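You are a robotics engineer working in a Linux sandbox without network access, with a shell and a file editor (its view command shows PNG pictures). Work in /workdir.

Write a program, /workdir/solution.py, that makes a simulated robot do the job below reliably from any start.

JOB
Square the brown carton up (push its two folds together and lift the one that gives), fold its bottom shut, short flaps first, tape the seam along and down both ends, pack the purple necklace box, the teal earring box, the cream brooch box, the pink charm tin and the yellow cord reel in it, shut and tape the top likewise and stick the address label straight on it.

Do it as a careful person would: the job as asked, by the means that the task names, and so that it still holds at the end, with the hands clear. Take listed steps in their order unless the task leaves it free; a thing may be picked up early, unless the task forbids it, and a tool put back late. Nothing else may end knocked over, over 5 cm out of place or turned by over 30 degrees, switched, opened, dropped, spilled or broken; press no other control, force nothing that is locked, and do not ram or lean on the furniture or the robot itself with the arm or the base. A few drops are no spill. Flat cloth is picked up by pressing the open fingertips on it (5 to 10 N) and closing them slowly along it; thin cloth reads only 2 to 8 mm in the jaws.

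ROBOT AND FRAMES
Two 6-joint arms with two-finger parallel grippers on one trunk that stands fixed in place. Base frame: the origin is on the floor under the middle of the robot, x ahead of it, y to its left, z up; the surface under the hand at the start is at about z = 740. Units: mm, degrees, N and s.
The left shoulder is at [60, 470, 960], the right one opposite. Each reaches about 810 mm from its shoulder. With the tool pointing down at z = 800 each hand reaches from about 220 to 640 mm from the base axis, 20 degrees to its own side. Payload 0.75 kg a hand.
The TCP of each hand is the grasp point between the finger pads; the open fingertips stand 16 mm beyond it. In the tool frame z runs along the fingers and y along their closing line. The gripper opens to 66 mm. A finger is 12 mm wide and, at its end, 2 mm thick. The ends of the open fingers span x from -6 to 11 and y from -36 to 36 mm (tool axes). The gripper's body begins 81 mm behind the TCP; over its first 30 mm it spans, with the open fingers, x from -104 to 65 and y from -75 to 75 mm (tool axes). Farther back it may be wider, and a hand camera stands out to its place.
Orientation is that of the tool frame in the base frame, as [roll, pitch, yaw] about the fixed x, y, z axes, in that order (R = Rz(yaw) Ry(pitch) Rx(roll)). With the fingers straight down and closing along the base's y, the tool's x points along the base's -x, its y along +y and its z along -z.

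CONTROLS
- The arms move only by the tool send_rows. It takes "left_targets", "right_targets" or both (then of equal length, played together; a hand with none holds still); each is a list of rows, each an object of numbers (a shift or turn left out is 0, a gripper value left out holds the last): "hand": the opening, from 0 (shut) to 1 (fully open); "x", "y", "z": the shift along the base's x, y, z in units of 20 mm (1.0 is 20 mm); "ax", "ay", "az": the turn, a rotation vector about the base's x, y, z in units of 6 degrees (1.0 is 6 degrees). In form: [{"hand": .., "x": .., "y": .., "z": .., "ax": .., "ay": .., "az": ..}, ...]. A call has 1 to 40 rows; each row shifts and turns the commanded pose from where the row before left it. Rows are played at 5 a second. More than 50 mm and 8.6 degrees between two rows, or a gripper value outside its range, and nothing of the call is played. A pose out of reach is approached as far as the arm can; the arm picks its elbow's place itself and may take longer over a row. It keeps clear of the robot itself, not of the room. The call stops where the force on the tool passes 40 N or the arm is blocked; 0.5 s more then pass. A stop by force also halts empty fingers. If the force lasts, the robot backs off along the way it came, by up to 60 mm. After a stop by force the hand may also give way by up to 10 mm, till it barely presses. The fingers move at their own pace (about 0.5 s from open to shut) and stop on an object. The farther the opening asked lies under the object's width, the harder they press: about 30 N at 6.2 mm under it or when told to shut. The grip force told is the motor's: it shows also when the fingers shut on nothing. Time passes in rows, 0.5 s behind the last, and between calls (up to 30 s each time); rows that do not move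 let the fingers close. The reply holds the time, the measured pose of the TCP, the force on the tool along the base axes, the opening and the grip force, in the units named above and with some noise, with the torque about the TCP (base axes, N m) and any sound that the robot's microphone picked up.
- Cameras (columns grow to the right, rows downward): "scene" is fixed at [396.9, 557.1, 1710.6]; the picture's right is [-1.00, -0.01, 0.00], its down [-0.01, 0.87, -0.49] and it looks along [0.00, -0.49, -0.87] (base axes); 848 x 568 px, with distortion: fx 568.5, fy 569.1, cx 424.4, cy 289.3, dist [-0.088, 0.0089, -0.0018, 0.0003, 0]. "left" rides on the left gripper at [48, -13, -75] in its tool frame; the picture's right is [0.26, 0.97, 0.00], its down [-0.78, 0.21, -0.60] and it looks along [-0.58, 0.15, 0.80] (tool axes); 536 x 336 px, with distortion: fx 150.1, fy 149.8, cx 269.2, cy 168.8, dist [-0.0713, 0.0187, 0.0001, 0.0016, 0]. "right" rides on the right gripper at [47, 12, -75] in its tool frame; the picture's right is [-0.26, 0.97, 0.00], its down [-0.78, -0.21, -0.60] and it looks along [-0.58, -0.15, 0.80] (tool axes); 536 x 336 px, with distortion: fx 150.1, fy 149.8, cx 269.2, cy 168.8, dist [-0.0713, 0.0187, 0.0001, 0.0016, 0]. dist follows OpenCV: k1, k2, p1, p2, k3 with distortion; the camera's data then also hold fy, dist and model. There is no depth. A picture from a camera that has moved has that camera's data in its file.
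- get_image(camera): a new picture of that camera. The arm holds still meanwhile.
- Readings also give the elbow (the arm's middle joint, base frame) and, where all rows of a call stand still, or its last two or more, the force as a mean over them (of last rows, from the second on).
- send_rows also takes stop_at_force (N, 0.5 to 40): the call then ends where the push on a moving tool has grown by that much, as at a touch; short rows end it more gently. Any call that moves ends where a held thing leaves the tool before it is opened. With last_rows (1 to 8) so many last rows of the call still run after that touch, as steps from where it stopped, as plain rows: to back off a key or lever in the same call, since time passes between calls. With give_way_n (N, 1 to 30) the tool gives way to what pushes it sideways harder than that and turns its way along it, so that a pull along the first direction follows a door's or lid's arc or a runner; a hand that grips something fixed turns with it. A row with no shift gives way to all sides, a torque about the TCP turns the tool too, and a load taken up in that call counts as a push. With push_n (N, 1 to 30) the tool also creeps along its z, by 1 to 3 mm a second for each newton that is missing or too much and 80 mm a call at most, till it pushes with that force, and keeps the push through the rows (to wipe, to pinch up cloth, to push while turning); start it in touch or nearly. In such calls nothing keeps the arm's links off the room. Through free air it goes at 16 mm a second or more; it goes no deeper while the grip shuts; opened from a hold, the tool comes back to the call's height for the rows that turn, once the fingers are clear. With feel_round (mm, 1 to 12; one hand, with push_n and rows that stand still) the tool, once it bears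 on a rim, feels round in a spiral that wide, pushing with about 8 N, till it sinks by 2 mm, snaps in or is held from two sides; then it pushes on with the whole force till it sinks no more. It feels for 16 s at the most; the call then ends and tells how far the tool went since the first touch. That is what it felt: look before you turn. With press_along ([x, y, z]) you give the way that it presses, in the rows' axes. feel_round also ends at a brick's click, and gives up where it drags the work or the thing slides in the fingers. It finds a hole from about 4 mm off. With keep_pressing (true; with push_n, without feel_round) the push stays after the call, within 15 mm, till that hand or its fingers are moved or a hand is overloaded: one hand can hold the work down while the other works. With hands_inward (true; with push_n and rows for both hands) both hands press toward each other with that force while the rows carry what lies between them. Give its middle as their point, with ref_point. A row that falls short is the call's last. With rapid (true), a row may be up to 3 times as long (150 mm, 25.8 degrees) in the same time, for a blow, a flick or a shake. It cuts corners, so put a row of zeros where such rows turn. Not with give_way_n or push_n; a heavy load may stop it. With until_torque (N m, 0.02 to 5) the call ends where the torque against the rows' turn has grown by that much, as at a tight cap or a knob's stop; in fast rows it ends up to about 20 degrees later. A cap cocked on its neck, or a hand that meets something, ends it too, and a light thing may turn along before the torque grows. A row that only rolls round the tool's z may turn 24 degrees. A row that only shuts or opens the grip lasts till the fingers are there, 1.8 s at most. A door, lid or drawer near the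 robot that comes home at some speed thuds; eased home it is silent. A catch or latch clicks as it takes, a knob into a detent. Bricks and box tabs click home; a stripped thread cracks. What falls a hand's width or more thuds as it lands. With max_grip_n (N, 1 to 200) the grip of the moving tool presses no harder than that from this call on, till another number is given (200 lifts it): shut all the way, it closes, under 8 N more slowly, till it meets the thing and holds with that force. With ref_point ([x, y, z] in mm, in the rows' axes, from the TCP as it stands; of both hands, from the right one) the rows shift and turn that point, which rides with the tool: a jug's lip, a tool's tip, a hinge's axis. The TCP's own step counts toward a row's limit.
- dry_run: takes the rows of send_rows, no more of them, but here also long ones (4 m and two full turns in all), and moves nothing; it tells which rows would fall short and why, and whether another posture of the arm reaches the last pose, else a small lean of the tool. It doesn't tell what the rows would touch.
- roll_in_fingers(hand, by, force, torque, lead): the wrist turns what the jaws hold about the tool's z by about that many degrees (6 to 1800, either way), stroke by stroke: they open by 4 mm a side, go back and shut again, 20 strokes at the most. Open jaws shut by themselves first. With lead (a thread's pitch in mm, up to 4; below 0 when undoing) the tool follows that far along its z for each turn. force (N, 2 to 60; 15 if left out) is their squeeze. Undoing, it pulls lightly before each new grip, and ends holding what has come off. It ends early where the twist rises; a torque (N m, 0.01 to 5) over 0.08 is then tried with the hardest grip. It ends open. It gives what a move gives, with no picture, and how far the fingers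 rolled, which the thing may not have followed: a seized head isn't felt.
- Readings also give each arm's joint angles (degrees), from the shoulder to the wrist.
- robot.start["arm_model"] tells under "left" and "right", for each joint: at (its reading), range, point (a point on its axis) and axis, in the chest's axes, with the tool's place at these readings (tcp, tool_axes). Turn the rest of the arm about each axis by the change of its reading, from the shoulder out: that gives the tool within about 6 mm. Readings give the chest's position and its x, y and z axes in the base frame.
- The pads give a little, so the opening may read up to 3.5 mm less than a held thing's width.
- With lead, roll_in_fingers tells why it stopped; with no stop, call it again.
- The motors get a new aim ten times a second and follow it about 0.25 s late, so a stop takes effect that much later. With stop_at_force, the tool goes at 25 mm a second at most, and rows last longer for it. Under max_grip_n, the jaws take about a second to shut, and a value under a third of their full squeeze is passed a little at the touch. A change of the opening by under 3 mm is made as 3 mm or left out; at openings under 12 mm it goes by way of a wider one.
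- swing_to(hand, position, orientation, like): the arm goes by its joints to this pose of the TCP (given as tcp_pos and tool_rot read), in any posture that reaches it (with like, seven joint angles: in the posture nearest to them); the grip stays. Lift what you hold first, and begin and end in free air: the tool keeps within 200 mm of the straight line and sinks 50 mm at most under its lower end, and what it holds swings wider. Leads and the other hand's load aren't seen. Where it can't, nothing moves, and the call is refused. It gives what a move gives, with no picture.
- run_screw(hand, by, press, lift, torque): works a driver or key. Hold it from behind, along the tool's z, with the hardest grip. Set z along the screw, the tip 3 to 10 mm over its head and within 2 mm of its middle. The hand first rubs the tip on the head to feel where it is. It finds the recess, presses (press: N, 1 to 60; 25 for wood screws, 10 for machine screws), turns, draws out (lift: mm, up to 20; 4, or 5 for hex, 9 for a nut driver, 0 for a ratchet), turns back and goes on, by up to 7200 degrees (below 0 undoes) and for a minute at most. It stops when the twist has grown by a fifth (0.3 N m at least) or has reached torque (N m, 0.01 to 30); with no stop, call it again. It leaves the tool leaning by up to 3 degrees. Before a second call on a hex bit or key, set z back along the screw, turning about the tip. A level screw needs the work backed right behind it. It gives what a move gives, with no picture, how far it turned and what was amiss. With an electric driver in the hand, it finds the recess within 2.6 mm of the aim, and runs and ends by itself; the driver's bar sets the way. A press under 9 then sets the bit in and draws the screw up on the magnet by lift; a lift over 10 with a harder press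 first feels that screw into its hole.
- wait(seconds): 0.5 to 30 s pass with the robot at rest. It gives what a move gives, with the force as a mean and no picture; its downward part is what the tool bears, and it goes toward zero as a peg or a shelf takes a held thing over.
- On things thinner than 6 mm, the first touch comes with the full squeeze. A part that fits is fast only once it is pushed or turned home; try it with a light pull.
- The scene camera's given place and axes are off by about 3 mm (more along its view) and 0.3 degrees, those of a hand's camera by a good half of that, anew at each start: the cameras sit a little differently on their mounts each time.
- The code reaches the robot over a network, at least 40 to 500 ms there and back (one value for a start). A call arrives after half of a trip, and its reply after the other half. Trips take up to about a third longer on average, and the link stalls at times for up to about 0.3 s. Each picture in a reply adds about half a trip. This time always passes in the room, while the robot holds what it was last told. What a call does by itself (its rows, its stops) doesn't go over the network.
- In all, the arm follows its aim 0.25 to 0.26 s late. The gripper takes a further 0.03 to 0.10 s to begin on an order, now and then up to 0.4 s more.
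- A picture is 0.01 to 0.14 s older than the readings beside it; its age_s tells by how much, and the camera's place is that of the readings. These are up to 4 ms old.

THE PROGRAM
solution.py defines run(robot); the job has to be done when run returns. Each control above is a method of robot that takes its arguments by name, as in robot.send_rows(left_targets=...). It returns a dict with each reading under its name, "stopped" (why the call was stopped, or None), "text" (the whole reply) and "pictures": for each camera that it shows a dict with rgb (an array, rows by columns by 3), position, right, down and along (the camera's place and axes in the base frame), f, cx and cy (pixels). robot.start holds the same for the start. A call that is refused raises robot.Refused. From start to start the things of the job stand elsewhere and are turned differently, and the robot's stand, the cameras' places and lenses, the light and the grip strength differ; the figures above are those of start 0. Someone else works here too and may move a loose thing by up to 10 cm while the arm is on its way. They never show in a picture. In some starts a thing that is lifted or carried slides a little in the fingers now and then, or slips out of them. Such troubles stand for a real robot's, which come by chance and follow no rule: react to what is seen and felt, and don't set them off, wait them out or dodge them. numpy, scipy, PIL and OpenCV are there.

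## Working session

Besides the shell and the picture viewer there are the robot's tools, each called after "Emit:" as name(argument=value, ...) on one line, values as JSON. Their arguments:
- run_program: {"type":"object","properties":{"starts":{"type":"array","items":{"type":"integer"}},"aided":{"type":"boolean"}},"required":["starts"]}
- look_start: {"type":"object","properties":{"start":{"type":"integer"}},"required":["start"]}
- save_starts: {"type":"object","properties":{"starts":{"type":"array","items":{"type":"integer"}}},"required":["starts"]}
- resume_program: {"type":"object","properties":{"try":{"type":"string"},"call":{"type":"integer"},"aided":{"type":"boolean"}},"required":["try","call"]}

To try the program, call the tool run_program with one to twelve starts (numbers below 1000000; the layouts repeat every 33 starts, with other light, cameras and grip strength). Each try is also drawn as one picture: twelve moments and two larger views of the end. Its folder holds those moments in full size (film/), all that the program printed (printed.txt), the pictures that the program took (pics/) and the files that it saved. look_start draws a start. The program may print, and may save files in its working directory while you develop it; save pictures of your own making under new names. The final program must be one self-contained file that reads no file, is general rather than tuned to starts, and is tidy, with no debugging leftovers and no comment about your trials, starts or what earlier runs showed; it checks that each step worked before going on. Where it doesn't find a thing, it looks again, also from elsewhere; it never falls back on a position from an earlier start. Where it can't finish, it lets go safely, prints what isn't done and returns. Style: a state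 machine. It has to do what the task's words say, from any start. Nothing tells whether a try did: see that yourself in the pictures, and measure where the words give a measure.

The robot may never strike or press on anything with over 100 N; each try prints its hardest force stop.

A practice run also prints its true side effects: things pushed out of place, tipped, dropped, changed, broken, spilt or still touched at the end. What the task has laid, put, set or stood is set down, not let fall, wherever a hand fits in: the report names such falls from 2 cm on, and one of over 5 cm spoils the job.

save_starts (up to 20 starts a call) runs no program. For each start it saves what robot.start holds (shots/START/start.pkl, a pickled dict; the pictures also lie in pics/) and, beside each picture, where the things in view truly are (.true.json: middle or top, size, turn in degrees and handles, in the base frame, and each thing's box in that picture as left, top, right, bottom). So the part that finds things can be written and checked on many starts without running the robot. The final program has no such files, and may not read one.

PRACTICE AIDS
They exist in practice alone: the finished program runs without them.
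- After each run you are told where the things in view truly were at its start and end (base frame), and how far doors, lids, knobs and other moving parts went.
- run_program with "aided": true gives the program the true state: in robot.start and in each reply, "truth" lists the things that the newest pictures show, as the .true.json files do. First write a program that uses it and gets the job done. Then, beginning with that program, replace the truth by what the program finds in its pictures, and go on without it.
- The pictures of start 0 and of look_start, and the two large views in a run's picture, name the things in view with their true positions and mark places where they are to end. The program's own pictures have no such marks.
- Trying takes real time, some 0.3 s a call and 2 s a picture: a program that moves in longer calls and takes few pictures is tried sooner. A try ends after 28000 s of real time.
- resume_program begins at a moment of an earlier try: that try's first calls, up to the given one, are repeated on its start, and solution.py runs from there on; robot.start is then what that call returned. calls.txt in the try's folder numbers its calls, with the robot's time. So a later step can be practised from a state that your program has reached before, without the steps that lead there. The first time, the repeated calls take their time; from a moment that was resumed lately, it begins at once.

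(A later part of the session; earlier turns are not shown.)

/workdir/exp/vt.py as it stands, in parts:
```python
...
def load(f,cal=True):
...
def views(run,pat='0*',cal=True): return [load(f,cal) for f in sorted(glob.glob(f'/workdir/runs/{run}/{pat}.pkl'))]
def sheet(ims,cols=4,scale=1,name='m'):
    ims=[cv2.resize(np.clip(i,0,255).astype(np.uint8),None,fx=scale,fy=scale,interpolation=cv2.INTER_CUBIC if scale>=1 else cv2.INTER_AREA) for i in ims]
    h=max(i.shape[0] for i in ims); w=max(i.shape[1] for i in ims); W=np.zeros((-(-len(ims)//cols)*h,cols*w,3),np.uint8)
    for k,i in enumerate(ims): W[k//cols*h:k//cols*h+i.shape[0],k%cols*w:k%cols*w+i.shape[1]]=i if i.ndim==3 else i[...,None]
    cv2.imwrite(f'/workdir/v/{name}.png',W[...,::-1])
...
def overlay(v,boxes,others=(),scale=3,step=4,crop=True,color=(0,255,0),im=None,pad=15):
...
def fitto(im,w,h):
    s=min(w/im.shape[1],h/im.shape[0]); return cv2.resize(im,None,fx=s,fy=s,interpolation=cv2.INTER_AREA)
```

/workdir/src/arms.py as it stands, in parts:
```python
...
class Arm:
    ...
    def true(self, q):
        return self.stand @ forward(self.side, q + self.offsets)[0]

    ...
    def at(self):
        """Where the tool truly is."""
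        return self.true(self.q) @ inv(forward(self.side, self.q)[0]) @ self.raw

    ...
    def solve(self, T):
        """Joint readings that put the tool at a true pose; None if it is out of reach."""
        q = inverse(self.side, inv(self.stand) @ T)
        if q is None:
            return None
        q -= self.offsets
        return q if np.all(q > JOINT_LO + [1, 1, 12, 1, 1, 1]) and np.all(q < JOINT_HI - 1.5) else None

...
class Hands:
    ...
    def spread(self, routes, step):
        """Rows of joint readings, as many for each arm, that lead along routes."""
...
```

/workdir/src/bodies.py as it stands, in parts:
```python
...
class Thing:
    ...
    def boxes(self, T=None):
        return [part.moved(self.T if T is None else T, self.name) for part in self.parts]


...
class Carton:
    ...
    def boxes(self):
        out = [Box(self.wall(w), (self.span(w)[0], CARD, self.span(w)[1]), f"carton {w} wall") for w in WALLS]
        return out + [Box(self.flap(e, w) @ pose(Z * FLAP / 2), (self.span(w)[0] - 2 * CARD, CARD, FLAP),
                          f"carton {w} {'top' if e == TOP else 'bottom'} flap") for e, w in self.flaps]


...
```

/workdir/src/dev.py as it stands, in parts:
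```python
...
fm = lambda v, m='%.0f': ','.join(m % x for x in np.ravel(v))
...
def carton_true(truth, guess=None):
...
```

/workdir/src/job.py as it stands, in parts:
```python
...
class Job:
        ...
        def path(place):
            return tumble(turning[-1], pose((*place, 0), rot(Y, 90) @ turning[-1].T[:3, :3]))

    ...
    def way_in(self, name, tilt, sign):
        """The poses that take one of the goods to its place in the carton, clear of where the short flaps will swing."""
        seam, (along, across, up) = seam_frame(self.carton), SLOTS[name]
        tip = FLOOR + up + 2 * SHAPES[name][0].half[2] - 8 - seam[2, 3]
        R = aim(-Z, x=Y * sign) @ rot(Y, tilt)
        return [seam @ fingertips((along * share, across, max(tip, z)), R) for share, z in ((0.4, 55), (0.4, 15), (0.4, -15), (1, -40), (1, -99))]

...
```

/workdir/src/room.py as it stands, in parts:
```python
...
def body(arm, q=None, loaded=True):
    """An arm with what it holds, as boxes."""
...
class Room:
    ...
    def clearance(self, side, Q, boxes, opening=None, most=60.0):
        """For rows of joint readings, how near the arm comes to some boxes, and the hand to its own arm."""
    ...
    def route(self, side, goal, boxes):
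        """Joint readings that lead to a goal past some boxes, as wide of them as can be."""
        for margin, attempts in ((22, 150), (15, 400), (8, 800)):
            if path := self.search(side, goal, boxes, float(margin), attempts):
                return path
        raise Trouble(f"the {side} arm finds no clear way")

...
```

```bash
cd /workdir; grep -v "roll (" runs/092_start0/log.txt | cut -c1-170
```

```text
    [43] easel 711.6,84.8 -14.98 0.24
    [43] weak board 0.067
    [43] stand 0.8,0.2,-0.3
grip [23.3, 23.2]
G 3.7,-0.5,0.2 errors -0,-0 -0,-1 -0,-0 2,0 -0,-1 -1,2 0,0 2,1
    [48] c=491,15,747 yaw=92 th=3 fl=0,0,0,0 off=3/1 0.20 
[49] t=132 make_room
    [49] room -0.3 9.0 460.0,0.0 70.0
    [49] ((7, 0), (7, 0)) 10.1
    [63] c=469,-2,747 yaw=74 th=3 fl=0,0,0,0 off=9/4 0.21 
[64] t=160 make_room
    [64] room -7.1 9.0 460.0,0.0 70.0
    [64] ((7, 0), (7, 0)) 10.1
    [78] c=465,-3,747 yaw=71 th=3 fl=0,0,0,0 off=6/1 0.21 
[79] t=181 make_room
[80] t=182 square
    [93] {l:532.1,179.8,745.4 r:403.9,-184.4,749.0}
    [94] {l:533.2,179.5,745.4 r:403.3,-181.8,747.4}
    [95] {l:533.2,179.4,745.4 r:404.0,-179.5,746.8}
    [96] {l:533.5,179.2,745.3 r:405.2,-177.5,747.3}
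    [97] {l:533.2,173.1,745.5 r:406.5,-173.8,747.9}
    [100] pinched {l:745.2 r:743.5} {l:523.1,172.1,746.0 r:396.2,-172.6,760.1}
    [101] 15 -1.1
    [102] 25 -0.7
    [103] 35 -0.4
    [104] 45 -0.5
    [105] 60 -0.4
    [106] 80 0.0
    [107] 100 -1.8
    [117] c=459,-67,818 yaw=90 th=88 fl=0,0,0,0 off=11/0 0.21 
[118] t=256 stand_up
    [118] 350.0,-15.0,866.0 (22, 0) 13.7
    [129] jaws [2.4, 2.4]
    [138] c=353,-15,867 yaw=89 th=89 fl=0,1,1,-1 off=3/1 0.21+ 
[139] t=352 fold_short
    [139] [-4, 4] 3.6
    [167] c=350,-15,867 yaw=89 th=87 fl=-0,106,1,105 off=2/1 0.26 
[168] t=427 turn
    [175] jaws [2.4]
    [183] c=369,-39,867 yaw=147 th=88 fl=-1,100,1,99 off=2/0 0.29 
[184] t=454 fold_long
    [184] [-10, 0] 9.2
    [209] c=371,-37,867 yaw=146 th=88 fl=49,97,52,96 off=3/0 0.35 
[210] t=519 fetch_gun
    [227] jaws [21.8]
    [232] held 2,4,0,-0,1,-0 0.50 ERR -1,1,-1
[233] t=558 hold_flaps
[242] t=583 tape_far_end
    [246] held -0,-0,0,-0,0,0 0.45 ERR -1,-1,-2
    [254] held 2,-0,-0,-1,-1,4 0.41 ERR -3,-2,-1
[256] t=614 tape_seam
    [267] held 1,1,0,2,2,-3 0.38 ERR 1,1,-2
[272] t=662 tape_near_end
    [276] held -2,1,-0,2,0,-0 0.30 ERR 4,7,-1
[284] t=688 return_gun
    [286] heard: snap
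    [289] held 1,-0,-0,-3,-3,-0 0.50 ERR -1,1,3
    [301] gun ERR 0,-0,0 moved 6 0.158
    [307] c=371,-36,867 yaw=147 th=88 fl=90,97,90,96 off=1/0 0.28 
    [307] tape 6.1,6.1,6.2,6.3,6.3,5.9,6.1,6.0,6.1,5.8,5.8
[308] t=734 flip
    [308] (465, 0) 12.2 5.8
    [327] c=460,0,853 yaw=178 th=87 fl=90,97,90,96 off=5/3 0.23 
[328] t=781 stand_upright
    [328] 360.0,20.0,792.2 (30, -55) 8.5
    [338] jaws [2.4, 2.4]
    [347] c=358,19,792 yaw=-34 th=87 fl=-2,0,1,0 off=2/1 0.25 
[348] t=832 spread
    [366] c=356,17,792 yaw=-35 th=88 fl=-68,0,-68,1 off=3/1 0.33 
[367] t=880 take_goods
    [371] necklace box 0 0 1 8.5
    [378] jaws [48.6]
[380] t=904 stow_goods
    [388] held -2,1,-2,0,0,-0 0.40 ERR -2,-3,-3
  [391] down | L p=380,2,784 e=1,1,-2 r=0,0,-0 F=3,-5,4 j=49
    [399] c=356,17,792 yaw=-35 th=88 fl=-68,0,-68,1 off=0/0 0.34 
[400] t=944 take_goods
    [404] earring box 0 0 -1 7.9
    [411] jaws [44.5]
[413] t=969 stow_goods
    [421] held -3,3,-2,1,-1,0 0.28 ERR 1,0,-3
  [424] down | L p=349,58,787 e=-0,-1,0 r=0,0,-0 F=4,-3,4 j=44
    [431] c=357,17,792 yaw=-35 th=88 fl=-68,1,-68,0 off=1/0 0.33 
[432] t=1003 take_goods
    [436] brooch box 0 10 -1 7.1
    [443] jaws [47.9]
[445] t=1027 stow_goods
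    [453] held 1,3,1,1,0,-0 0.34 ERR 1,-2,-1
  [457] down | L p=318,9,785 e=2,-0,1 r=0,-0,-0 F=3,-3,4 j=48
    [464] c=357,16,792 yaw=-35 th=88 fl=-68,-0,-69,1 off=1/0 0.33 
[465] t=1062 take_goods
    [469] charm tin 30 0 1 19.6
    [473] no charm tin
    [473] charm tin ERR -1,-1,0 moved 2 0.027
    [476] jaws [46.2]
[478] t=1088 stow_goods
    [486] held -3,-2,-6,-0,1,0 0.24 ERR -2,-3,-8
  [490] down | L p=376,43,828 e=0,0,-2 r=-0,-0,-0 F=3,-3,5 j=46
    [498] c=357,17,792 yaw=-35 th=88 fl=-68,0,-68,1 off=0/0 0.33 
[499] t=1128 take_goods
    [503] cord reel 30 0 1 10.7
    [510] jaws [44.5]
[512] t=1151 stow_goods
    [520] held -1,1,-0,-0,3,0 0.38 ERR -1,-3,-2
  [524] down | L p=343,-5,821 e=1,1,-0 r=-0,0,0 F=2,-5,4 j=44
    [532] c=357,17,792 yaw=-35 th=88 fl=-68,0,-69,1 off=0/0 0.34 
[533] t=1190 fold_short
    [533] [4, 15] 6.2
    [561] c=357,15,792 yaw=-36 th=88 fl=-68,94,-69,96 off=1/1 0.42 
[562] t=1264 fold_long
    [562] [0, 0] 10.9
    [587] c=359,18,792 yaw=-35 th=87 fl=37,94,41,97 off=3/1 0.38 
[588] t=1326 line_up
    [588] ((15, 0), (15, 90)) 10.2
    [606] c=371,-32,792 yaw=-36 th=87 fl=36,94,44,96 off=8/3 0.36 
[607] t=1375 fetch_gun
    [625] jaws [22.1]
    [630] held 3,3,-0,0,2,1 0.50 ERR -1,0,-1
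[631] t=1415 hold_flaps
    [639] c=358,-48,792 yaw=-29 th=87 fl=90,94,90,96 off=20/7 0.31+ 
hold_flaps: the carton has been moved
[640] t=1444 recover
    [649] c=358,-48,792 yaw=-29 th=87 fl=80,94,43,70 off=1/0 0.33 
[650] t=1459 return_gun
    [655] held -0,0,0,0,1,0 0.50 ERR 0,1,2
    [674] c=358,-46,792 yaw=-29 th=87 fl=41,93,44,96 off=1/0 0.36 
[675] t=1510 line_up
    [675] ((15, 0), (15, 90)) 10.1
    [693] c=365,-41,792 yaw=-32 th=87 fl=42,94,44,95 off=3/1 0.37 
[694] t=1557 fetch_gun
    [711] jaws [21.8]
    [716] held 2,2,-0,0,-0,1 0.48 ERR -1,1,2
[717] t=1596 hold_flaps
[726] t=1619 tape_far_end
    [730] held 0,-0,1,0,7,0 0.40 ERR -0,0,-1
    [738] held 1,1,0,0,-0,3 0.41 ERR -2,0,0
[740] t=1650 tape_seam
    [751] held 1,-0,-0,0,-0,-2 0.44 ERR 1,0,-2
[756] t=1697 tape_near_end
    [760] held -2,1,-0,3,2,-1 0.27 ERR 4,7,-2
    [766] heard: snap
[768] t=1723 return_gun
    [773] held 3,-1,-0,-4,-2,-5 0.50 ERR -0,1,-1
    [791] c=364,-39,792 yaw=-32 th=87 fl=90,94,90,95 off=1/0 0.29 
    [791] tape 5.9,6.0,6.1,6.4,6.1,6.0,5.8,5.9,5.9,5.6,5.8
[792] t=1767 fetch_label
    [796] (45, -25, -1) 16.1
    [807] shows 0.00 0.22
[808] t=1796 lay_label
    [808] 0.0,26.0 9.0
    [824] (0, 22, 1) 14.0
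    [836] c=363,-40,792 yaw=-32 th=87 fl=90,94,90,95 off=1/1 0.26 
    [836] label 6,28 yaw -0.8 0.52 true 6,29,0 yaw -0 z 844,845
    [836] shows 0.83 0.85
[837] t=1859 smooth_label
    [837] (0, 22, 1) 11.5
    [866] c=366,-42,792 yaw=-33 th=87 fl=90,94,90,95 off=3/0 0.26 
    [866] label 6,28 yaw -0.8 0.53 true 6,29,0 yaw -1 z 844,845
    [866] shows 0.85 0.85
[867] t=1908 finish
The carton is packed, taped and labelled.
```

```bash
cd /workdir; head -70 runs/092_start7/log.txt | cut -c1-170
```

```text
    [43] easel 695.0,-104.1 13.30 0.24
    [43] weak board 0.061
    [43] weak charm tin 0.062
    [43] stand 1.7,0.1,-0.4
grip [17.6, 17.9]
G -6.5,0.4,0.0 errors 0,1 0,0 -1,-0 0,2 -1,0 -0,-1 -0,-1 1,-1
    [48] c=459,-59,748 yaw=98 th=3 fl=0,0,0,0 off=2/0 0.23 
[49] t=128 make_room
    [49] room -20.4 10.6 400.0,0.0 100.0
    [49] ((7, 0), (7, 0)) 13.8
    [63] c=405,-5,747 yaw=99 th=3 fl=0,0,0,0 off=7/1 0.23 
[64] t=156 make_room
[65] t=157 square
    [78] {l:374.2,188.7,745.8 r:430.8,-197.5,748.4}
    [79] STOP stopped in row 2 (left hand): the force on the tool passed its limit at 40 N (the readings
square: stopped in row 2 (left hand): the force on the tool passed its limit at 40 N
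[80] t=175 recover
    [89] c=405,-5,746 yaw=99 th=2 fl=0,0,0,0 off=1/0 0.26 
    [96] c=405,-5,747 yaw=99 th=3 fl=0,0,0,0 off=1/0 0.23 
[97] t=196 make_room
[98] t=198 square
    [112] {l:377.6,186.8,745.5 r:432.0,-196.8,748.1}
    [113] STOP stopped in row 3 (left hand): the force on the tool passed its limit at 40 N (the readings
square: stopped in row 3 (left hand): the force on the tool passed its limit at 40 N
[114] t=217 recover
    [123] c=405,-5,746 yaw=99 th=2 fl=0,0,0,0 off=1/0 0.25 
    [130] c=405,-5,747 yaw=99 th=3 fl=0,0,0,0 off=1/0 0.23 
[131] t=238 make_room
[132] t=239 square
    [146] {l:376.5,187.2,746.0 r:436.1,-195.1,749.3}
    [147] STOP stopped in row 3 (left hand): the force on the tool passed its limit at 40 N (the readings
square: stopped in row 3 (left hand): the force on the tool passed its limit at 40 N
[148] t=258 recover
    [157] c=405,-5,746 yaw=99 th=2 fl=0,0,0,0 off=1/0 0.25 
    [164] c=405,-5,747 yaw=99 th=3 fl=0,0,0,0 off=1/0 0.23 
[165] t=280 make_room
[166] t=281 square
    [178] STOP stopped in row 3 (left hand): the force on the tool passed its limit at 40 N (the readings
square: stopped in row 3 (left hand): the force on the tool passed its limit at 40 N
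[179] t=296 recover
    [188] c=405,-5,746 yaw=99 th=2 fl=0,0,0,0 off=1/0 0.25 
    [195] c=405,-5,747 yaw=99 th=3 fl=0,0,0,0 off=1/0 0.23 
[196] t=318 make_room
[197] t=319 square
    [211] {l:377.0,187.6,745.7 r:435.7,-195.8,748.7}
    [212] {l:377.5,187.2,745.6 r:435.3,-193.2,747.7}
    [213] STOP stopped in row 2 (left hand): the force on the tool passed its limit at 40 N (the readings
square: stopped in row 2 (left hand): the force on the tool passed its limit at 40 N
[214] t=340 recover
    [223] c=405,-5,746 yaw=99 th=2 fl=0,0,0,0 off=1/0 0.25 
    [230] c=405,-5,747 yaw=99 th=3 fl=0,0,0,0 off=1/0 0.23 
[231] t=361 make_room
[232] t=362 square
[233] t=363 give_up
[234] t=364 finish
Not done: taping the bottom, packing the necklace box, packing the earring box, packing the brooch box, packing the charm tin, packing the cord reel, taping the top, stic
```

```bash
cd /workdir; sed -n 1,3p runs/092_start7/calls.txt | cut -c1-300; sed -n '70,82p' runs/092_start7/calls.txt | cut -c1-300; ls runs/092_start7 | tail -12; for s in 2 4; do echo == $s; grep -v "roll (\|{l:\|\] [0-9]* -\?[0-9.]*$" runs/092_start$s/log.txt | cut -c1-150 | head -75; done
```

```text
1 5.0 s send_rows
2 9.8 s send_rows
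3 11.0 s wait
70 162.1 s get_image
71 164.3 s send_rows
72 165.4 s send_rows
73 166.8 s send_rows
74 168.0 s send_rows
75 169.2 s send_rows
76 170.3 s send_rows
77 171.7 s send_rows
78 173.1 s send_rows
79 174.2 s send_rows
80 175.2 s send_rows
81 176.7 s send_rows
82 178.7 s send_rows
0229l_check.png
0230r_check.pkl
0230r_check.png
calls.txt
film
film.png
layout.json
log.txt
pics
printed.txt
solution.py
things.pkl
== 2
    [43] easel 716.4,-50.0 -18.96 0.20
    [43] weak charm tin 0.059
    [43] stand -1.9,0.3,-0.1
grip [22.0, 23.2]
G 0.1,-0.1,1.0 errors 0,-0 -0,0 -1,0 1,-1 -0,-1 -0,1 0,-0 1,1
    [48] c=465,-10,748 yaw=89 th=3 fl=0,0,0,0 off=3/1 0.22 
[49] t=116 make_room
    [49] room -19.7 6.6 380.0,-30.0 70.0
    [49] ((7, 0), (7, 0)) 12.4
    [63] c=389,-29,747 yaw=74 th=3 fl=0,0,0,0 off=10/4 0.25 
[64] t=140 make_room
[65] t=140 square
square: a hand has slipped off its fold
[84] t=163 recover
    [93] c=366,-53,747 yaw=78 th=2 fl=0,0,0,0 off=33/4 0.24+ 
    [98] c=366,-51,747 yaw=78 th=2 fl=0,0,0,0 off=2/0 0.26 
[99] t=183 make_room
    [99] room -1.2 6.4 380.0,-30.0 70.0
    [99] ((7, 0), (7, 0)) 12.4
    [113] c=380,-35,747 yaw=70 th=2 fl=0,0,0,0 off=5/0 0.25 
[114] t=204 make_room
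[115] t=204 square
    [152] c=484,-40,818 yaw=90 th=84 fl=0,0,0,0 off=7/0 0.23 
[153] t=269 stand_up
    [153] 350.0,-15.0,866.0 (22, 0) 13.9
    [161] jaws [2.5, 2.5]
    [170] c=352,-13,867 yaw=90 th=89 fl=-1,1,0,-1 off=3/0 0.23 
[171] t=305 fold_short
    [171] [4, 4] 3.5
    [199] c=352,-13,867 yaw=91 th=89 fl=-2,97,-2,97 off=0/0 0.25 
[200] t=373 turn
    [209] jaws [2.5]
    [217] c=371,-42,867 yaw=146 th=88 fl=-1,96,-0,95 off=4/1 0.28 
[218] t=396 fold_long
    [218] [-18, 0] 13.6
    [242] c=373,-42,867 yaw=144 th=88 fl=39,89,49,-2 off=2/2 0.26 ERR -0,-1,1 0 th 0 fl -11,-7,-2,-98
[243] t=447 fetch_gun
    [248] gun ERR 0,-1,0 moved 15 0.126
    [259] jaws [22.0]
    [264] held 2,-4,-0,1,1,-1 0.45 ERR -1,1,1
[265] t=480 hold_flaps
[274] t=501 tape_far_end
    [278] held 1,-0,-1,0,1,1 0.39 ERR 3,-1,-2
    [286] held 1,-0,1,-4,-3,5 0.38 ERR 3,1,-3
[288] t=529 tape_seam
    [299] held 2,1,-2,4,3,-4 0.36 ERR 5,-5,-3
[304] t=573 tape_near_end
    [308] held -2,0,1,-0,-0,-1 0.33 ERR -0,-2,-1
    [314] heard: snap
[316] t=596 return_gun
    [321] held 1,-1,1,-1,7,-0 0.44 ERR 1,1,4
    [341] c=374,-42,867 yaw=144 th=88 fl=90,89,90,-2 off=1/1 0.22 
    [341] tape 5.7,6.0,6.1,5.9,5.9,5.6,5.4,5.1,5.1,5.0,0.2
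[342] t=637 flip
    [342] (465, 0) 10.5 1.7
    [359] c=459,2,856 yaw=179 th=87 fl=0,0,0,0 off=6/4 0.23 
[360] t=677 stand_upright
    [360] 360.0,20.0,792.2 (22, -55) 4.9
    [370] jaws [0.0, 2.5]
stand_upright: the jaws have missed
[371] t=707 recover
    [382] c=461,5,856 yaw=178 th=87 fl=90,89,90,-2 off=3/0 0.20 
    [389] c=461,4,856 yaw=178 th=87 fl=0,0,0,0 off=1/1 0.24 
[390] t=734 stand_upright
    [390] 360.0,20.0,792.2 (22, -55) 4.9
    [400] jaws [0.0, 2.5]
stand_upright: the jaws have missed
[401] t=764 recover
    [412] c=462,4,856 yaw=178 th=88 fl=0,0,0,0 off=1/1 0.18+ 
    [420] c=461,5,856 yaw=177 th=87 fl=0,0,0,0 off=2/1 0.24 
[421] t=799 stand_upright
    [421] 360.0,20.0,792.2 (22, -55) 4.8
    [431] jaws [0.0, 2.5]
stand_upright: the jaws have missed
[432] t=829 recover
== 4
    [42] easel 734.4,-113.3 0.95 0.18
    [42] weak board 0.060
    [42] stand -1.0,0.4,-0.4
grip [22.3, 21.4]
G -1.3,0.5,0.2 errors -0,-1 -0,-0 -0,-1 2,-0 0,0 -0,1 -0,1 1,1
    [47] c=476,-81,747 yaw=90 th=3 fl=0,0,0,0 off=4/1 0.19+ 
[48] t=130 make_room
    [48] room -17.5 4.3 380.0,-110.0 70.0
    [48] ((15, 0), (7, 0)) 8.3
    [62] c=398,-109,747 yaw=74 th=2 fl=0,0,0,0 off=18/4 0.23+ 
[63] t=169 make_room
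    [63] room 1.1 4.2 380.0,-110.0 70.0
    [63] ((15, 0), (7, 0)) 8.1
    [77] c=387,-108,747 yaw=73 th=3 fl=0,0,0,0 off=7/3 0.22 
[78] t=193 make_room
    [78] room 2.6 4.2 380.0,-110.0 70.0
[79] t=198 square
    [117] c=444,-71,818 yaw=90 th=88 fl=0,0,0,0 off=8/0 0.21 
[118] t=269 stand_up
    [118] 350.0,-15.0,866.0 (30, 0) 7.6
    [126] jaws [2.4, 2.4]
    [135] c=351,-16,867 yaw=91 th=89 fl=-1,-1,3,0 off=2/1 0.16+ 
[136] t=323 fold_short
    [136] [-4, 4] 4.9
    [141] CARTON NOT SEEN
    [164] c=354,-15,867 yaw=92 th=88 fl=-3,10,3,107 off=2/0 0.19+ ERR -1,0,3 2 th 0 fl -2,-95,3,2
[165] t=402 fold_short
    [165] [-4, 4] 5.0
    [193] c=353,-15,867 yaw=91 th=87 fl=-4,9,3,108 off=0/0 0.19+ ERR -0,-0,3 2 th 0 fl -3,-97,3,2
[194] t=480 fold_short
    [194] [-4, 4] 4.8
    [222] c=352,-15,867 yaw=91 th=87 fl=-4,9,3,108 off=1/0 0.19+ ERR -0,-0,3 2 th 0 fl -2,-97,3,2
[223] t=561 fold_short
    [223] [-4, 4] 5.0
    [252] c=351,-13,867 yaw=90 th=87 fl=-4,8,3,108 off=2/0 0.18+ ERR -0,0,3 2 th 0 fl -3,-98,3,2
[253] t=641 fold_short
    [253] [-4, 4] 4.7
    [282] c=350,-14,867 yaw=90 th=88 fl=-4,6,5,4 off=2/1 0.17+ ERR -0,-1,3 2 th 0 fl -3,-100,5,-103
[283] t=722 fold_short
[284] t=723 give_up
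[285] t=724 finish
Not done: taping the bottom, packing the necklace box, packing the earring box, packing the brooch box, packing the charm tin, packing the cord reel, 
```

```bash
cd /workdir; for s in 3 5; do echo == $s; grep -v "roll (\|{l:\|\] [0-9]* -\?[0-9.]*$\|jaws \[\|held .* ERR -\?[0-4],-\?[0-4],-\?[0-4]$" runs/092_start$s/log.txt | cut -c1-130 | awk -v s=$s '{ if (s==3 || NR<14 || NR>38) print }' | head -110; done
```

```text
== 3
    [43] easel 698.8,-65.9 3.44 0.30
    [43] weak board 0.045
    [43] stand 2.8,0.2,-0.4
grip [25.7, 26.3]
G 4.1,-0.6,0.0 errors 0,-0 0,-0 -1,-1 3,4 -1,-1 -0,1 0,1 0,0
    [48] c=444,-10,746 yaw=107 th=2 fl=0,0,0,0 off=2/0 0.21 
[49] t=124 make_room
    [49] room -20.6 0.4 380.0,30.0 80.0
    [49] ((7, 0), (7, 0)) 16.0
    [63] c=386,29,747 yaw=80 th=2 fl=0,0,0,0 off=6/0 0.23 
[64] t=155 make_room
    [64] room 1.2 0.4 380.0,30.0 80.0
[65] t=160 square
    [80] STOP stopped in row 3 (left hand): the force on the tool passed its limit at 40 N (the readings
square: stopped in row 3 (left hand): the force on the tool passed its limit at 40 N
[81] t=179 recover
    [90] c=389,31,747 yaw=80 th=3 fl=0,0,0,0 off=4/1 0.25 
    [99] c=386,32,746 yaw=80 th=2 fl=0,0,0,0 off=3/0 0.22 
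[100] t=201 make_room
    [100] room 0.4 0.4 380.0,30.0 80.0
[101] t=207 square
    [118] STOP stopped in row 4 (left hand): the force on the tool passed its limit at 40 N (the readings
square: stopped in row 4 (left hand): the force on the tool passed its limit at 40 N
[119] t=228 recover
    [128] c=389,34,747 yaw=80 th=2 fl=0,0,0,0 off=3/0 0.24 
    [137] c=387,34,747 yaw=80 th=3 fl=0,0,0,0 off=2/0 0.22 
[138] t=251 make_room
    [138] room 0.3 0.4 380.0,30.0 80.0
[139] t=256 square
    [156] STOP stopped in row 3 (left hand): the force on the tool passed its limit at 40 N (the readings
square: stopped in row 3 (left hand): the force on the tool passed its limit at 40 N
[157] t=277 recover
    [166] c=389,35,747 yaw=80 th=2 fl=0,0,0,0 off=2/0 0.25 
    [173] c=387,35,747 yaw=80 th=2 fl=0,0,0,0 off=2/0 0.23 
[174] t=297 make_room
    [174] room 0.1 0.4 380.0,30.0 80.0
[175] t=303 square
    [189] STOP stopped in row 3 (left hand): the force on the tool passed its limit at 40 N (the readings
square: stopped in row 3 (left hand): the force on the tool passed its limit at 40 N
[190] t=320 recover
    [199] c=390,37,747 yaw=80 th=3 fl=0,0,0,0 off=4/1 0.24 
    [207] c=388,37,746 yaw=80 th=2 fl=0,0,0,0 off=2/0 0.22 
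[208] t=341 make_room
    [208] room -2.7 0.4 380.0,30.0 80.0
    [208] ((7, 0), (7, 0)) 23.8
    [222] c=383,33,747 yaw=80 th=2 fl=0,0,0,0 off=5/0 0.23 
[223] t=364 make_room
    [223] room -1.8 0.4 380.0,30.0 80.0
[224] t=370 square
    [260] c=462,-38,818 yaw=90 th=87 fl=0,0,0,0 off=8/0 0.21 
[261] t=440 stand_up
    [261] 350.0,-15.0,866.0 (22, 0) 13.9
    [278] c=352,-16,867 yaw=91 th=88 fl=-0,1,1,1 off=2/1 0.21+ 
[279] t=501 fold_short
    [279] [4, 4] 3.9
    [309] c=353,-16,867 yaw=90 th=89 fl=-1,96,-2,95 off=1/1 0.24 
[310] t=592 turn
    [325] c=366,-43,867 yaw=147 th=88 fl=-1,95,-1,95 off=3/0 0.26 
[326] t=618 fold_long
    [326] [-10, 0] 9.7
    [352] c=367,-42,867 yaw=146 th=88 fl=51,96,51,95 off=1/1 0.28 
[353] t=682 fetch_gun
[375] t=717 hold_flaps
[384] t=740 tape_far_end
[398] t=769 tape_seam
[414] t=814 tape_near_end
    [424] heard: snap
[426] t=839 return_gun
    [449] c=367,-43,867 yaw=146 th=88 fl=90,96,90,95 off=1/0 0.23 
    [449] tape 6.1,5.9,5.8,6.1,5.9,5.8,5.8,5.1,5.6,5.0,4.6
[450] t=883 flip
    [450] (445, 20) 0.4 5.0
    [469] c=441,21,853 yaw=-179 th=87 fl=0,0,0,0 off=5/3 0.25 
[470] t=924 stand_upright
    [470] 360.0,20.0,792.2 (30, -55) 4.1
    [488] c=356,19,792 yaw=-33 th=87 fl=-0,-0,-1,0 off=4/0 0.24 
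[489] t=972 spread
    [506] c=357,19,792 yaw=-34 th=87 fl=-69,0,-71,1 off=1/1 0.32 
[507] t=1022 take_goods
    [511] necklace box 0 0 1 8.4
[521] t=1046 stow_goods
  [534] down | L p=383,4,786 e=3,0,1 r=-0,-0,0 F=3,-5,4 j=49
    [542] c=357,19,792 yaw=-34 th=87 fl=-69,-0,-71,1 off=0/0 0.34 
[543] t=1085 take_goods
    [547] earring box 0 0 -1 8.3
[558] t=1110 stow_goods
  [571] down | L p=350,64,791 e=-2,-1,-2 r=0,0,0 F=1,-2,6 j=45
    [578] c=357,19,792 yaw=-34 th=87 fl=-69,0,-71,1 off=0/0 0.34 
[579] t=1143 take_goods
    [583] brooch box 0 10 -1 6.1
[592] t=1164 stow_goods
  [603] down | L p=316,13,787 e=-2,-1,-2 r=0,-0,-0 F=1,-1,5 j=48
    [610] c=357,19,792 yaw=-34 th=87 fl=-69,-0,-71,1 off=0/0 0.33 
[611] t=1195 take_goods
    [615] charm tin 30 10 1 16.1
    [619] charm tin ERR -2,-0,0 moved 3 0.051
[625] t=1219 stow_goods
    [633] held -2,-1,-7,-1,0,-0 0.19 ERR 2,-3,-10
  [637] down | L p=371,40,828 e=-1,-2,0 r=-0,-0,-0 F=2,-4,5 j=46
    [645] c=357,19,792 yaw=-34 th=87 fl=-69,-0,-71,1 off=0/0 0.33 
[646] t=1255 take_goods
    [650] cord reel 30 0 1 11.9
[659] t=1277 stow_goods
  [671] down | L p=342,-2,820 e=0,2,1 r=-0,-0,0 F=2,-3,5 j=45
    [679] c=357,19,792 yaw=-34 th=87 fl=-69,1,-71,1 off=0/0 0.33 
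[680] t=1313 fold_short
    [680] [4, 15] 4.1
    [710] c=358,18,792 yaw=-35 th=87 fl=-68,94,-71,95 off=1/1 0.41 
[711] t=1385 fold_long
    [711] [0, 0] 9.9
== 5
    [43] easel 716.1,-9.4 -8.13 0.23
    [43] stand -1.9,-0.1,-0.2
grip [25.4, 25.5]
G -3.3,1.2,0.2 errors 0,0 -0,1 -0,0 1,0 -0,-1 -0,-0 -0,-1 1,0
    [48] c=486,28,747 yaw=87 th=2 fl=0,0,0,0 off=1/0 0.22 
[49] t=136 make_room
[50] t=137 square
    [88] c=462,-39,818 yaw=90 th=88 fl=0,0,0,0 off=8/0 0.22 
[89] t=214 stand_up
    [89] 350.0,-15.0,866.0 (22, 0) 12.6
    [106] c=351,-12,867 yaw=90 th=89 fl=-0,0,-1,-0 off=3/0 0.22 
[107] t=266 fold_short
    [107] [-4, -4] 3.8
    [340] bring near necklace box 0.0,0.3,-1.0 4.5 350.0,290.0,754.0 7.7
[349] t=854 shift_goods
  [353] down | L p=334,265,769 e=-1,-1,0 r=0,0,-0 F=0,-2,5 j=51
[356] t=870 take_goods
    [360] necklace box 180 0 1 9.3
[369] t=893 stow_goods
    [378] held 1,2,-1,-3,-12,-3 0.17 ERR -37,-53,8
  [381] down | L p=384,12,782 e=-3,1,-3 r=0,0,-0 F=-4,4,4 j=49
    [389] c=374,39,792 yaw=-29 th=88 fl=-70,-0,-70,0 off=22/4 0.33+ 
[390] t=956 take_goods
    [394] earring box 0 0 -1 9.1
    [398] earring box ERR -1,-2,0 moved 2 0.055
[405] t=982 stow_goods
  [417] down | L p=365,81,789 e=2,1,-1 r=0,-0,-0 F=2,-0,5 j=44
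    [424] c=400,80,792 yaw=-30 th=87 fl=-70,-1,-70,0 off=48/1 0.32+ 
[425] t=1029 take_goods
    [429] brooch box 0 10 -1 7.1
[439] t=1058 stow_goods
  [450] down | L p=360,62,801 e=1,-7,15 r=-1,-0,0 F=-5,5,16 j=49
stow_goods: the brooch box does not go down
[451] t=1081 recover
    [461] c=398,80,792 yaw=-31 th=88 fl=-70,-1,-69,-0 off=2/0 0.26 
[462] t=1098 stow_goods
    [470] held -2,1,10,-0,4,-5 0.14 ERR 1,2,-6
  [473] down | L p=355,60,784 e=-2,-8,11 r=-1,-0,-0 F=4,-7,15 j=46
    [480] c=398,80,792 yaw=-30 th=88 fl=-70,-0,-70,1 off=0/0 0.31 
[481] t=1128 take_goods
    [485] charm tin ERR 0,-0,0 moved 1 0.056
    [485] charm tin 30 0 1 22.4
    [489] no charm tin
    [489] no charm tin
    [489] charm tin ERR 195,-616,-10 moved 646 0.031
take_goods: the charm tin has been moved
[490] t=1146 recover
    [500] c=398,81,792 yaw=-31 th=87 fl=-70,-1,-69,0 off=1/0 0.30 
    [505] c=398,81,792 yaw=-30 th=88 fl=-70,-1,-70,1 off=1/0 0.31 
[506] t=1177 take_goods
take_goods: a hand cannot reach its place
[507] t=1178 recover
    [518] c=399,80,792 yaw=-30 th=88 fl=-70,-0,-70,0 off=1/0 0.31 
    [523] c=398,81,792 yaw=-30 th=87 fl=-70,-0,-69,0 off=1/0 0.31 
[524] t=1204 take_goods
take_goods: a hand cannot reach its place
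[525] t=1205 recover
    [536] c=399,80,792 yaw=-30 th=87 fl=-70,-0,-70,0 off=1/0 0.30 
    [541] c=398,81,792 yaw=-30 th=88 fl=-70,-1,-69,0 off=1/0 0.32 
[542] t=1231 take_goods
take_goods: a hand cannot reach its place
[543] t=1232 recover
    [554] c=399,80,792 yaw=-30 th=87 fl=-70,-0,-70,0 off=1/0 0.31 
    [559] c=398,81,792 yaw=-30 th=87 fl=-70,-1,-69,1 off=1/0 0.31 
[560] t=1258 take_goods
take_goods: a hand cannot reach its place
[561] t=1259 recover
    [572] c=398,80,792 yaw=-30 th=87 fl=-70,-1,-70,1 off=0/0 0.30 
    [577] c=398,81,792 yaw=-30 th=88 fl=-70,-1,-69,1 off=0/0 0.31 
[578] t=1285 take_goods
[579] t=1286 give_up
[580] t=1288 finish
Not done: packing the charm tin, packing the cord reel, taping the top, sticking the label on.
```

```bash
cd /workdir; cat mont.py; cat exp/vt.py; ls runs/092_start5/03[3-8]*.png | xargs -n1 basename | tr '\n' ' '
```

```text
#!/usr/bin/env python3
"""mont.py out cols scale file[:x0,y0,x1,y1] ..."""
import sys, cv2, numpy as np, os
out, cols, sc = sys.argv[1], int(sys.argv[2]), float(sys.argv[3])
ims=[]
for f in sys.argv[4:]:
    crop=None
    if ':' in f: f,c=f.split(':'); crop=list(map(int,c.split(',')))
    im=cv2.imread(f)
    if im is None: print('missing',f); continue
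    if crop: im=im[crop[1]:crop[3],crop[0]:crop[2]]
    im=cv2.resize(im,None,fx=sc,fy=sc,interpolation=cv2.INTER_CUBIC if sc>=1 else cv2.INTER_AREA)
    cv2.putText(im,os.path.basename(f)[:-4],(4,14),0,0.5,(0,255,255),1)
    ims.append(im)
h=max(i.shape[0] for i in ims); w=max(i.shape[1] for i in ims)
rows=(len(ims)+cols-1)//cols
W=np.zeros((rows*h,cols*w,3),np.uint8)
for k,im in enumerate(ims): W[(k//cols)*h:(k//cols)*h+im.shape[0],(k%cols)*w:(k%cols)*w+im.shape[1]]=im
cv2.imwrite('/workdir/v/'+out+'.png',W)
import sys,glob; sys.path[:0]=['/workdir/src','/workdir/exp']
from dev import *
from sight import *
from edges import *
import __main__
def load(f,cal=True):
    d=pickle.load(open(f,'rb')); cam={'s':'scene','l':'left','r':'right'}[os.path.basename(f)[4]]
    if 'rgb' not in d['pic']: d['pic']['rgb']=cv2.imread(f[:-4]+'.png')[...,::-1]
    e=d.get('error',np.zeros(6)); c=os.path.dirname(f)+'/cal.pkl'
    for h in SIDE: d['arm'][h].stand=getattr(d['arm'][h],'stand',np.eye(4))
    if cal and os.path.exists(c):
        r=os.path.dirname(f)+'/ref.pkl'
        o,E,*G=pickle.load(open(r if os.path.exists(r) else c,'rb')); e=E[cam]
        for h in SIDE: d['arm'][h].offsets=o[h]; d['arm'][h].stand=inv(G[0]) if G else np.eye(4)
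    v=View(cam,d['pic'],d['arm'],e); v.name=os.path.basename(f)[:-4]; v.d=d; v.truth={t['name']:t for t in d['truth'] or []}
    return v
def views(run,pat='0*',cal=True): return [load(f,cal) for f in sorted(glob.glob(f'/workdir/runs/{run}/{pat}.pkl'))]
def sheet(ims,cols=4,scale=1,name='m'):
    ims=[cv2.resize(np.clip(i,0,255).astype(np.uint8),None,fx=scale,fy=scale,interpolation=cv2.INTER_CUBIC if scale>=1 else cv2.INTER_AREA) for i in ims]
    h=max(i.shape[0] for i in ims); w=max(i.shape[1] for i in ims); W=np.zeros((-(-len(ims)//cols)*h,cols*w,3),np.uint8)
    for k,i in enumerate(ims): W[k//cols*h:k//cols*h+i.shape[0],k%cols*w:k%cols*w+i.shape[1]]=i if i.ndim==3 else i[...,None]
    cv2.imwrite(f'/workdir/v/{name}.png',W[...,::-1])
def masked(v):
    im=v.rgb.copy(); im[v.free==0]=im[v.free==0]*0.8+[0,50,0]; return im
def overlay(v,boxes,others=(),scale=3,step=4,crop=True,color=(0,255,0),im=None,pad=15):
    im=cv2.resize(v.rgb,None,fx=scale,fy=scale,interpolation=cv2.INTER_CUBIC) if im is None else im
    P=np.vstack([apply(b.T,unit_edges(tuple(np.round(2*b.half/step).astype(int)),b.drum)[:8*int(np.round(2*b.half/step).sum()) if not b.drum else 6*int(np.round(2*b.half[0]/step)),0]*b.half) for b in boxes]); hid=np.any([b.hides(v.T[:3,3],P) for b in list(boxes)+list(others)],0)
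    uv=v.project(P[~hid]) if (~hid).any() else np.zeros((0,2))
    uv=uv[v.sees(uv[None])[0]] if len(uv) else uv
    for p in (uv+0.5)*scale-0.5: cv2.circle(im,(int(round(p[0])),int(round(p[1]))),0 if scale<3 else 1,color,-1)
    if crop and len(uv):
        a=np.maximum((uv.min(0)-pad)*scale,0).astype(int); b=((uv.max(0)+pad)*scale).astype(int); im=im[a[1]:b[1],a[0]:b[0]]
    return im
def fitto(im,w,h):
    s=min(w/im.shape[1],h/im.shape[0]); return cv2.resize(im,None,fx=s,fy=s,interpolation=cv2.INTER_AREA)
0333s_check.png 0334l_check.png 0335r_check.png 0339s_take_goods.png 0340l_take_goods.png 0343s_take_goods.png 0344l_take_goods.png 0359s_take_goods.png 0360l_take_goods.png 0363s_take_goods.png 0364l_take_goods.png 0373s_stow_goods.png 0374l_stow_goods.png 0375r_stow_goods.png 0377s_stow_goods.png 0378l_stow_goods.png 0387s_check.png 0388l_check.png 0389r_check.png 
```

```bash
cd /workdir/runs/092_start5; python3 ../../mont.py m 3 0.9 0344l*.png 0360l*.png 0364l*.png 0374l*.png 0378l*.png 0388l*.png; python3 - <<'E'
import pickle,glob
import sys; sys.path[:0]=['/workdir/src']
from dev import *
for f in sorted(glob.glob('03[3-8]*.pkl')):
    d=pickle.load(open(f,'rb')); t=[t for t in d['truth'] if 'necklace' in t['name']]
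    print(f[:6], [(x['centre'],x['yaw'],x.get('tilt')) for x in t], fm(d['arm']['left'].at[:3,3]), fm(d['things']['necklace box'].T[:3,3]))
E
```

```text
0333s_ [([685.0, 334.0, 765.0], -109.0, 0)] 309,249,1083 681,337,765
0334l_ [([685.0, 334.0, 765.0], -109.0, 0)] 309,249,1083 681,337,765
0335r_ [([685.0, 334.0, 765.0], -109.0, 0)] 309,249,1083 681,337,765
0339s_ [([685.0, 334.0, 765.0], -109.0, 0)] 621,350,903 681,337,765
0340l_ [([685.0, 334.0, 765.0], -109.0, 0)] 621,350,903 681,337,765
0343s_ [([685.0, 334.0, 765.0], -109.0, 0)] 669,313,838 680,337,765
0344l_ [([685.0, 334.0, 765.0], -109.0, 0)] 669,313,838 680,337,765
0359s_ [([351.0, 288.0, 754.0], -111.0, 0)] 328,301,907 349,289,755
0360l_ [([351.0, 288.0, 754.0], -111.0, 0)] 328,301,907 349,289,755
0363s_ [([351.0, 288.0, 754.0], -111.0, 0)] 348,289,831 347,289,754
0364l_ [([351.0, 288.0, 754.0], -111.0, 0)] 348,289,831 347,289,754
0373s_ [([408.0, 61.0, 889.0], 55.0, 8)] 370,15,917 347,289,754
0374l_ [([408.0, 61.0, 889.0], 55.0, 8)] 370,15,917 347,289,754
0375r_ [([408.0, 61.0, 889.0], 55.0, 8)] 370,15,917 347,289,754
0377s_ [([408.0, 61.0, 889.0], 55.0, 8)] 370,15,917 347,289,754
0378l_ [([408.0, 61.0, 889.0], 55.0, 8)] 370,15,917 347,289,754
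0387s_ [([409.0, 51.0, 804.0], 62.0, 56)] 307,250,1082 381,7,761
0388l_ [([409.0, 51.0, 804.0], 62.0, 56)] 307,250,1082 381,7,761
0389r_ [([409.0, 51.0, 804.0], 62.0, 56)] 307,250,1082 381,7,761
```

View /workdir/v/m.png

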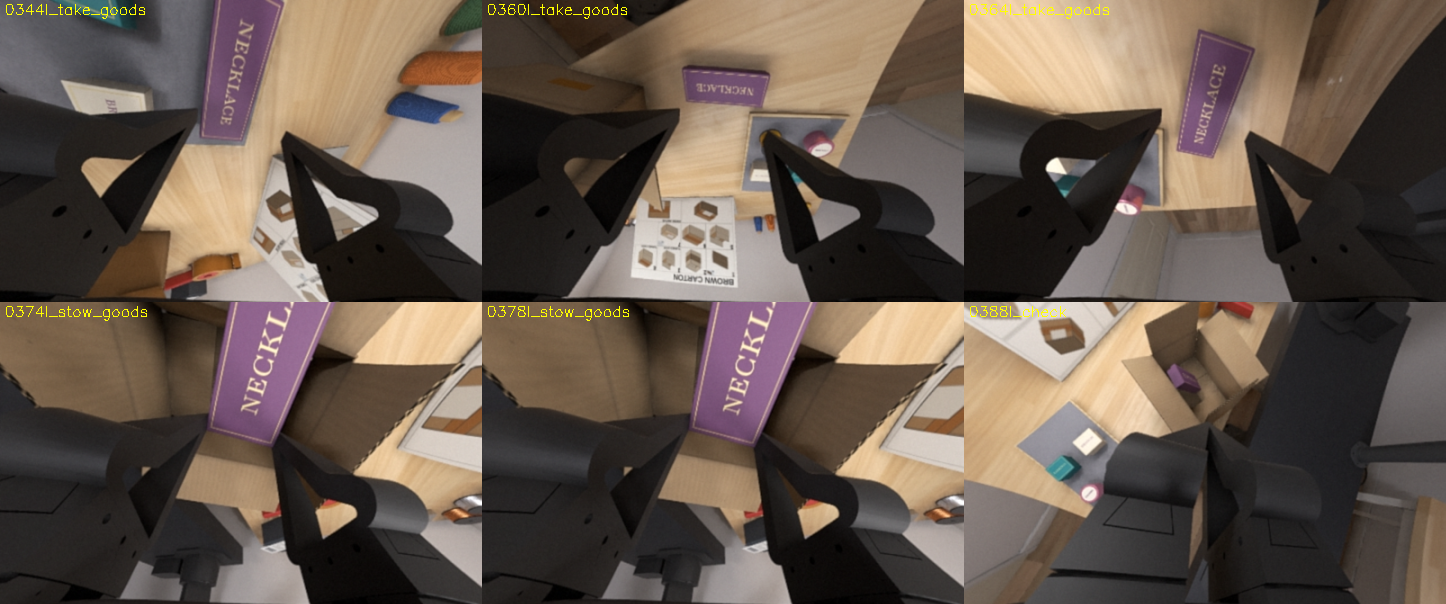

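```bash
cd /workdir; sed -n '364,374p' runs/092_start5/calls.txt; cat > exp/k1.py <<'E'
from vt import *
fs=sorted(glob.glob('/workdir/states/89[23]*.pkl'),key=os.path.getmtime); print(fs[-2:])
j=pickle.load(open(fs[-1],'rb')); print(j.state)
a=j.arm['left']; tilt,sign,m=j.stowing
g=a.solve(j.way_in(a.load.name,tilt,sign)[0]); boxes=j.room.boxes()
r=j.room.route('left',g,boxes+body(j.arm['right'])); run=j.hands.spread({'left':r},35)['left']
for q in run: T=a.true(q); print(fm(T[:3,3]), fm(T[:3,2],'%.2f'), fm(T[:3,0],'%.2f'), fm(j.room.clearance('left',q,boxes)))
print(a.hold.round(2), a.squeeze)
E
cd exp; python3 k1.py
```

```text
364 882.6 s get_image
365 884.6 s send_rows
366 886.5 s send_rows
367 889.5 s send_rows
368 891.6 s send_rows
369 892.7 s send_rows
370 898.5 s send_rows
371 903.8 s send_rows
372 905.1 s wait
373 905.5 s get_image
374 906.2 s get_image
['/workdir/states/892.7_350.9_283.9_831.8_313.0_-205.3_1088.1.pkl', '/workdir/states/893.0_308.8_86.1_813.0_332.2_-71.4_922.8.pkl']
recoverTraceback (most recent call last):
  File "/workdir/exp/k1.py", line 4, in <module>
    a=j.arm['left']; tilt,sign,m=j.stowing
                     ^^^^^^^^^^^
TypeError: cannot unpack non-iterable NoneType object
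```

```bash
cd /workdir/exp; sed -i 's/fs\[-1\]/fs[-2]/' k1.py; python3 k1.py | awk 'NR%3==0'
```

```text
363,291,856 0.09,-0.06,-0.99 -0.41,-0.91,0.02 25
399,309,943 0.36,-0.19,-0.91 -0.55,-0.84,-0.05 60
413,340,1036 0.62,-0.25,-0.74 -0.60,-0.76,-0.25 60
420,337,1067 0.67,-0.27,-0.70 -0.67,-0.63,-0.40 60
438,286,1061 0.55,-0.29,-0.78 -0.83,-0.25,-0.50 60
448,231,1047 0.43,-0.29,-0.85 -0.85,0.19,-0.49 60
448,176,1026 0.31,-0.26,-0.91 -0.69,0.59,-0.41 60
437,121,998 0.20,-0.21,-0.96 -0.39,0.88,-0.27 60
415,71,966 0.10,-0.13,-0.99 0.01,0.99,-0.13 42
383,28,929 0.02,-0.04,-1.00 0.42,0.91,-0.02 45
[[-1.  -0.   0.  -0.9]
 [ 0.   0.   0.   1. ]] 12.8
```

```bash
cd /workdir/exp; cat > k2.py <<'E'
from vt import *
ims=[]
for run,pat in (('092_start4','016[234]*'),('092_start2','024[012]*')):
    for v in views(run,pat):
        c=v.d['things']['carton']; t=carton_true(v.truth,c); t.T=v.d['G']@t.T
        ims.append(fitto(overlay(v,t.boxes(),step=14,scale=3,pad=25),480,380))
sheet(ims,3)
E
python3 k2.py
```

```text
(no output)
```

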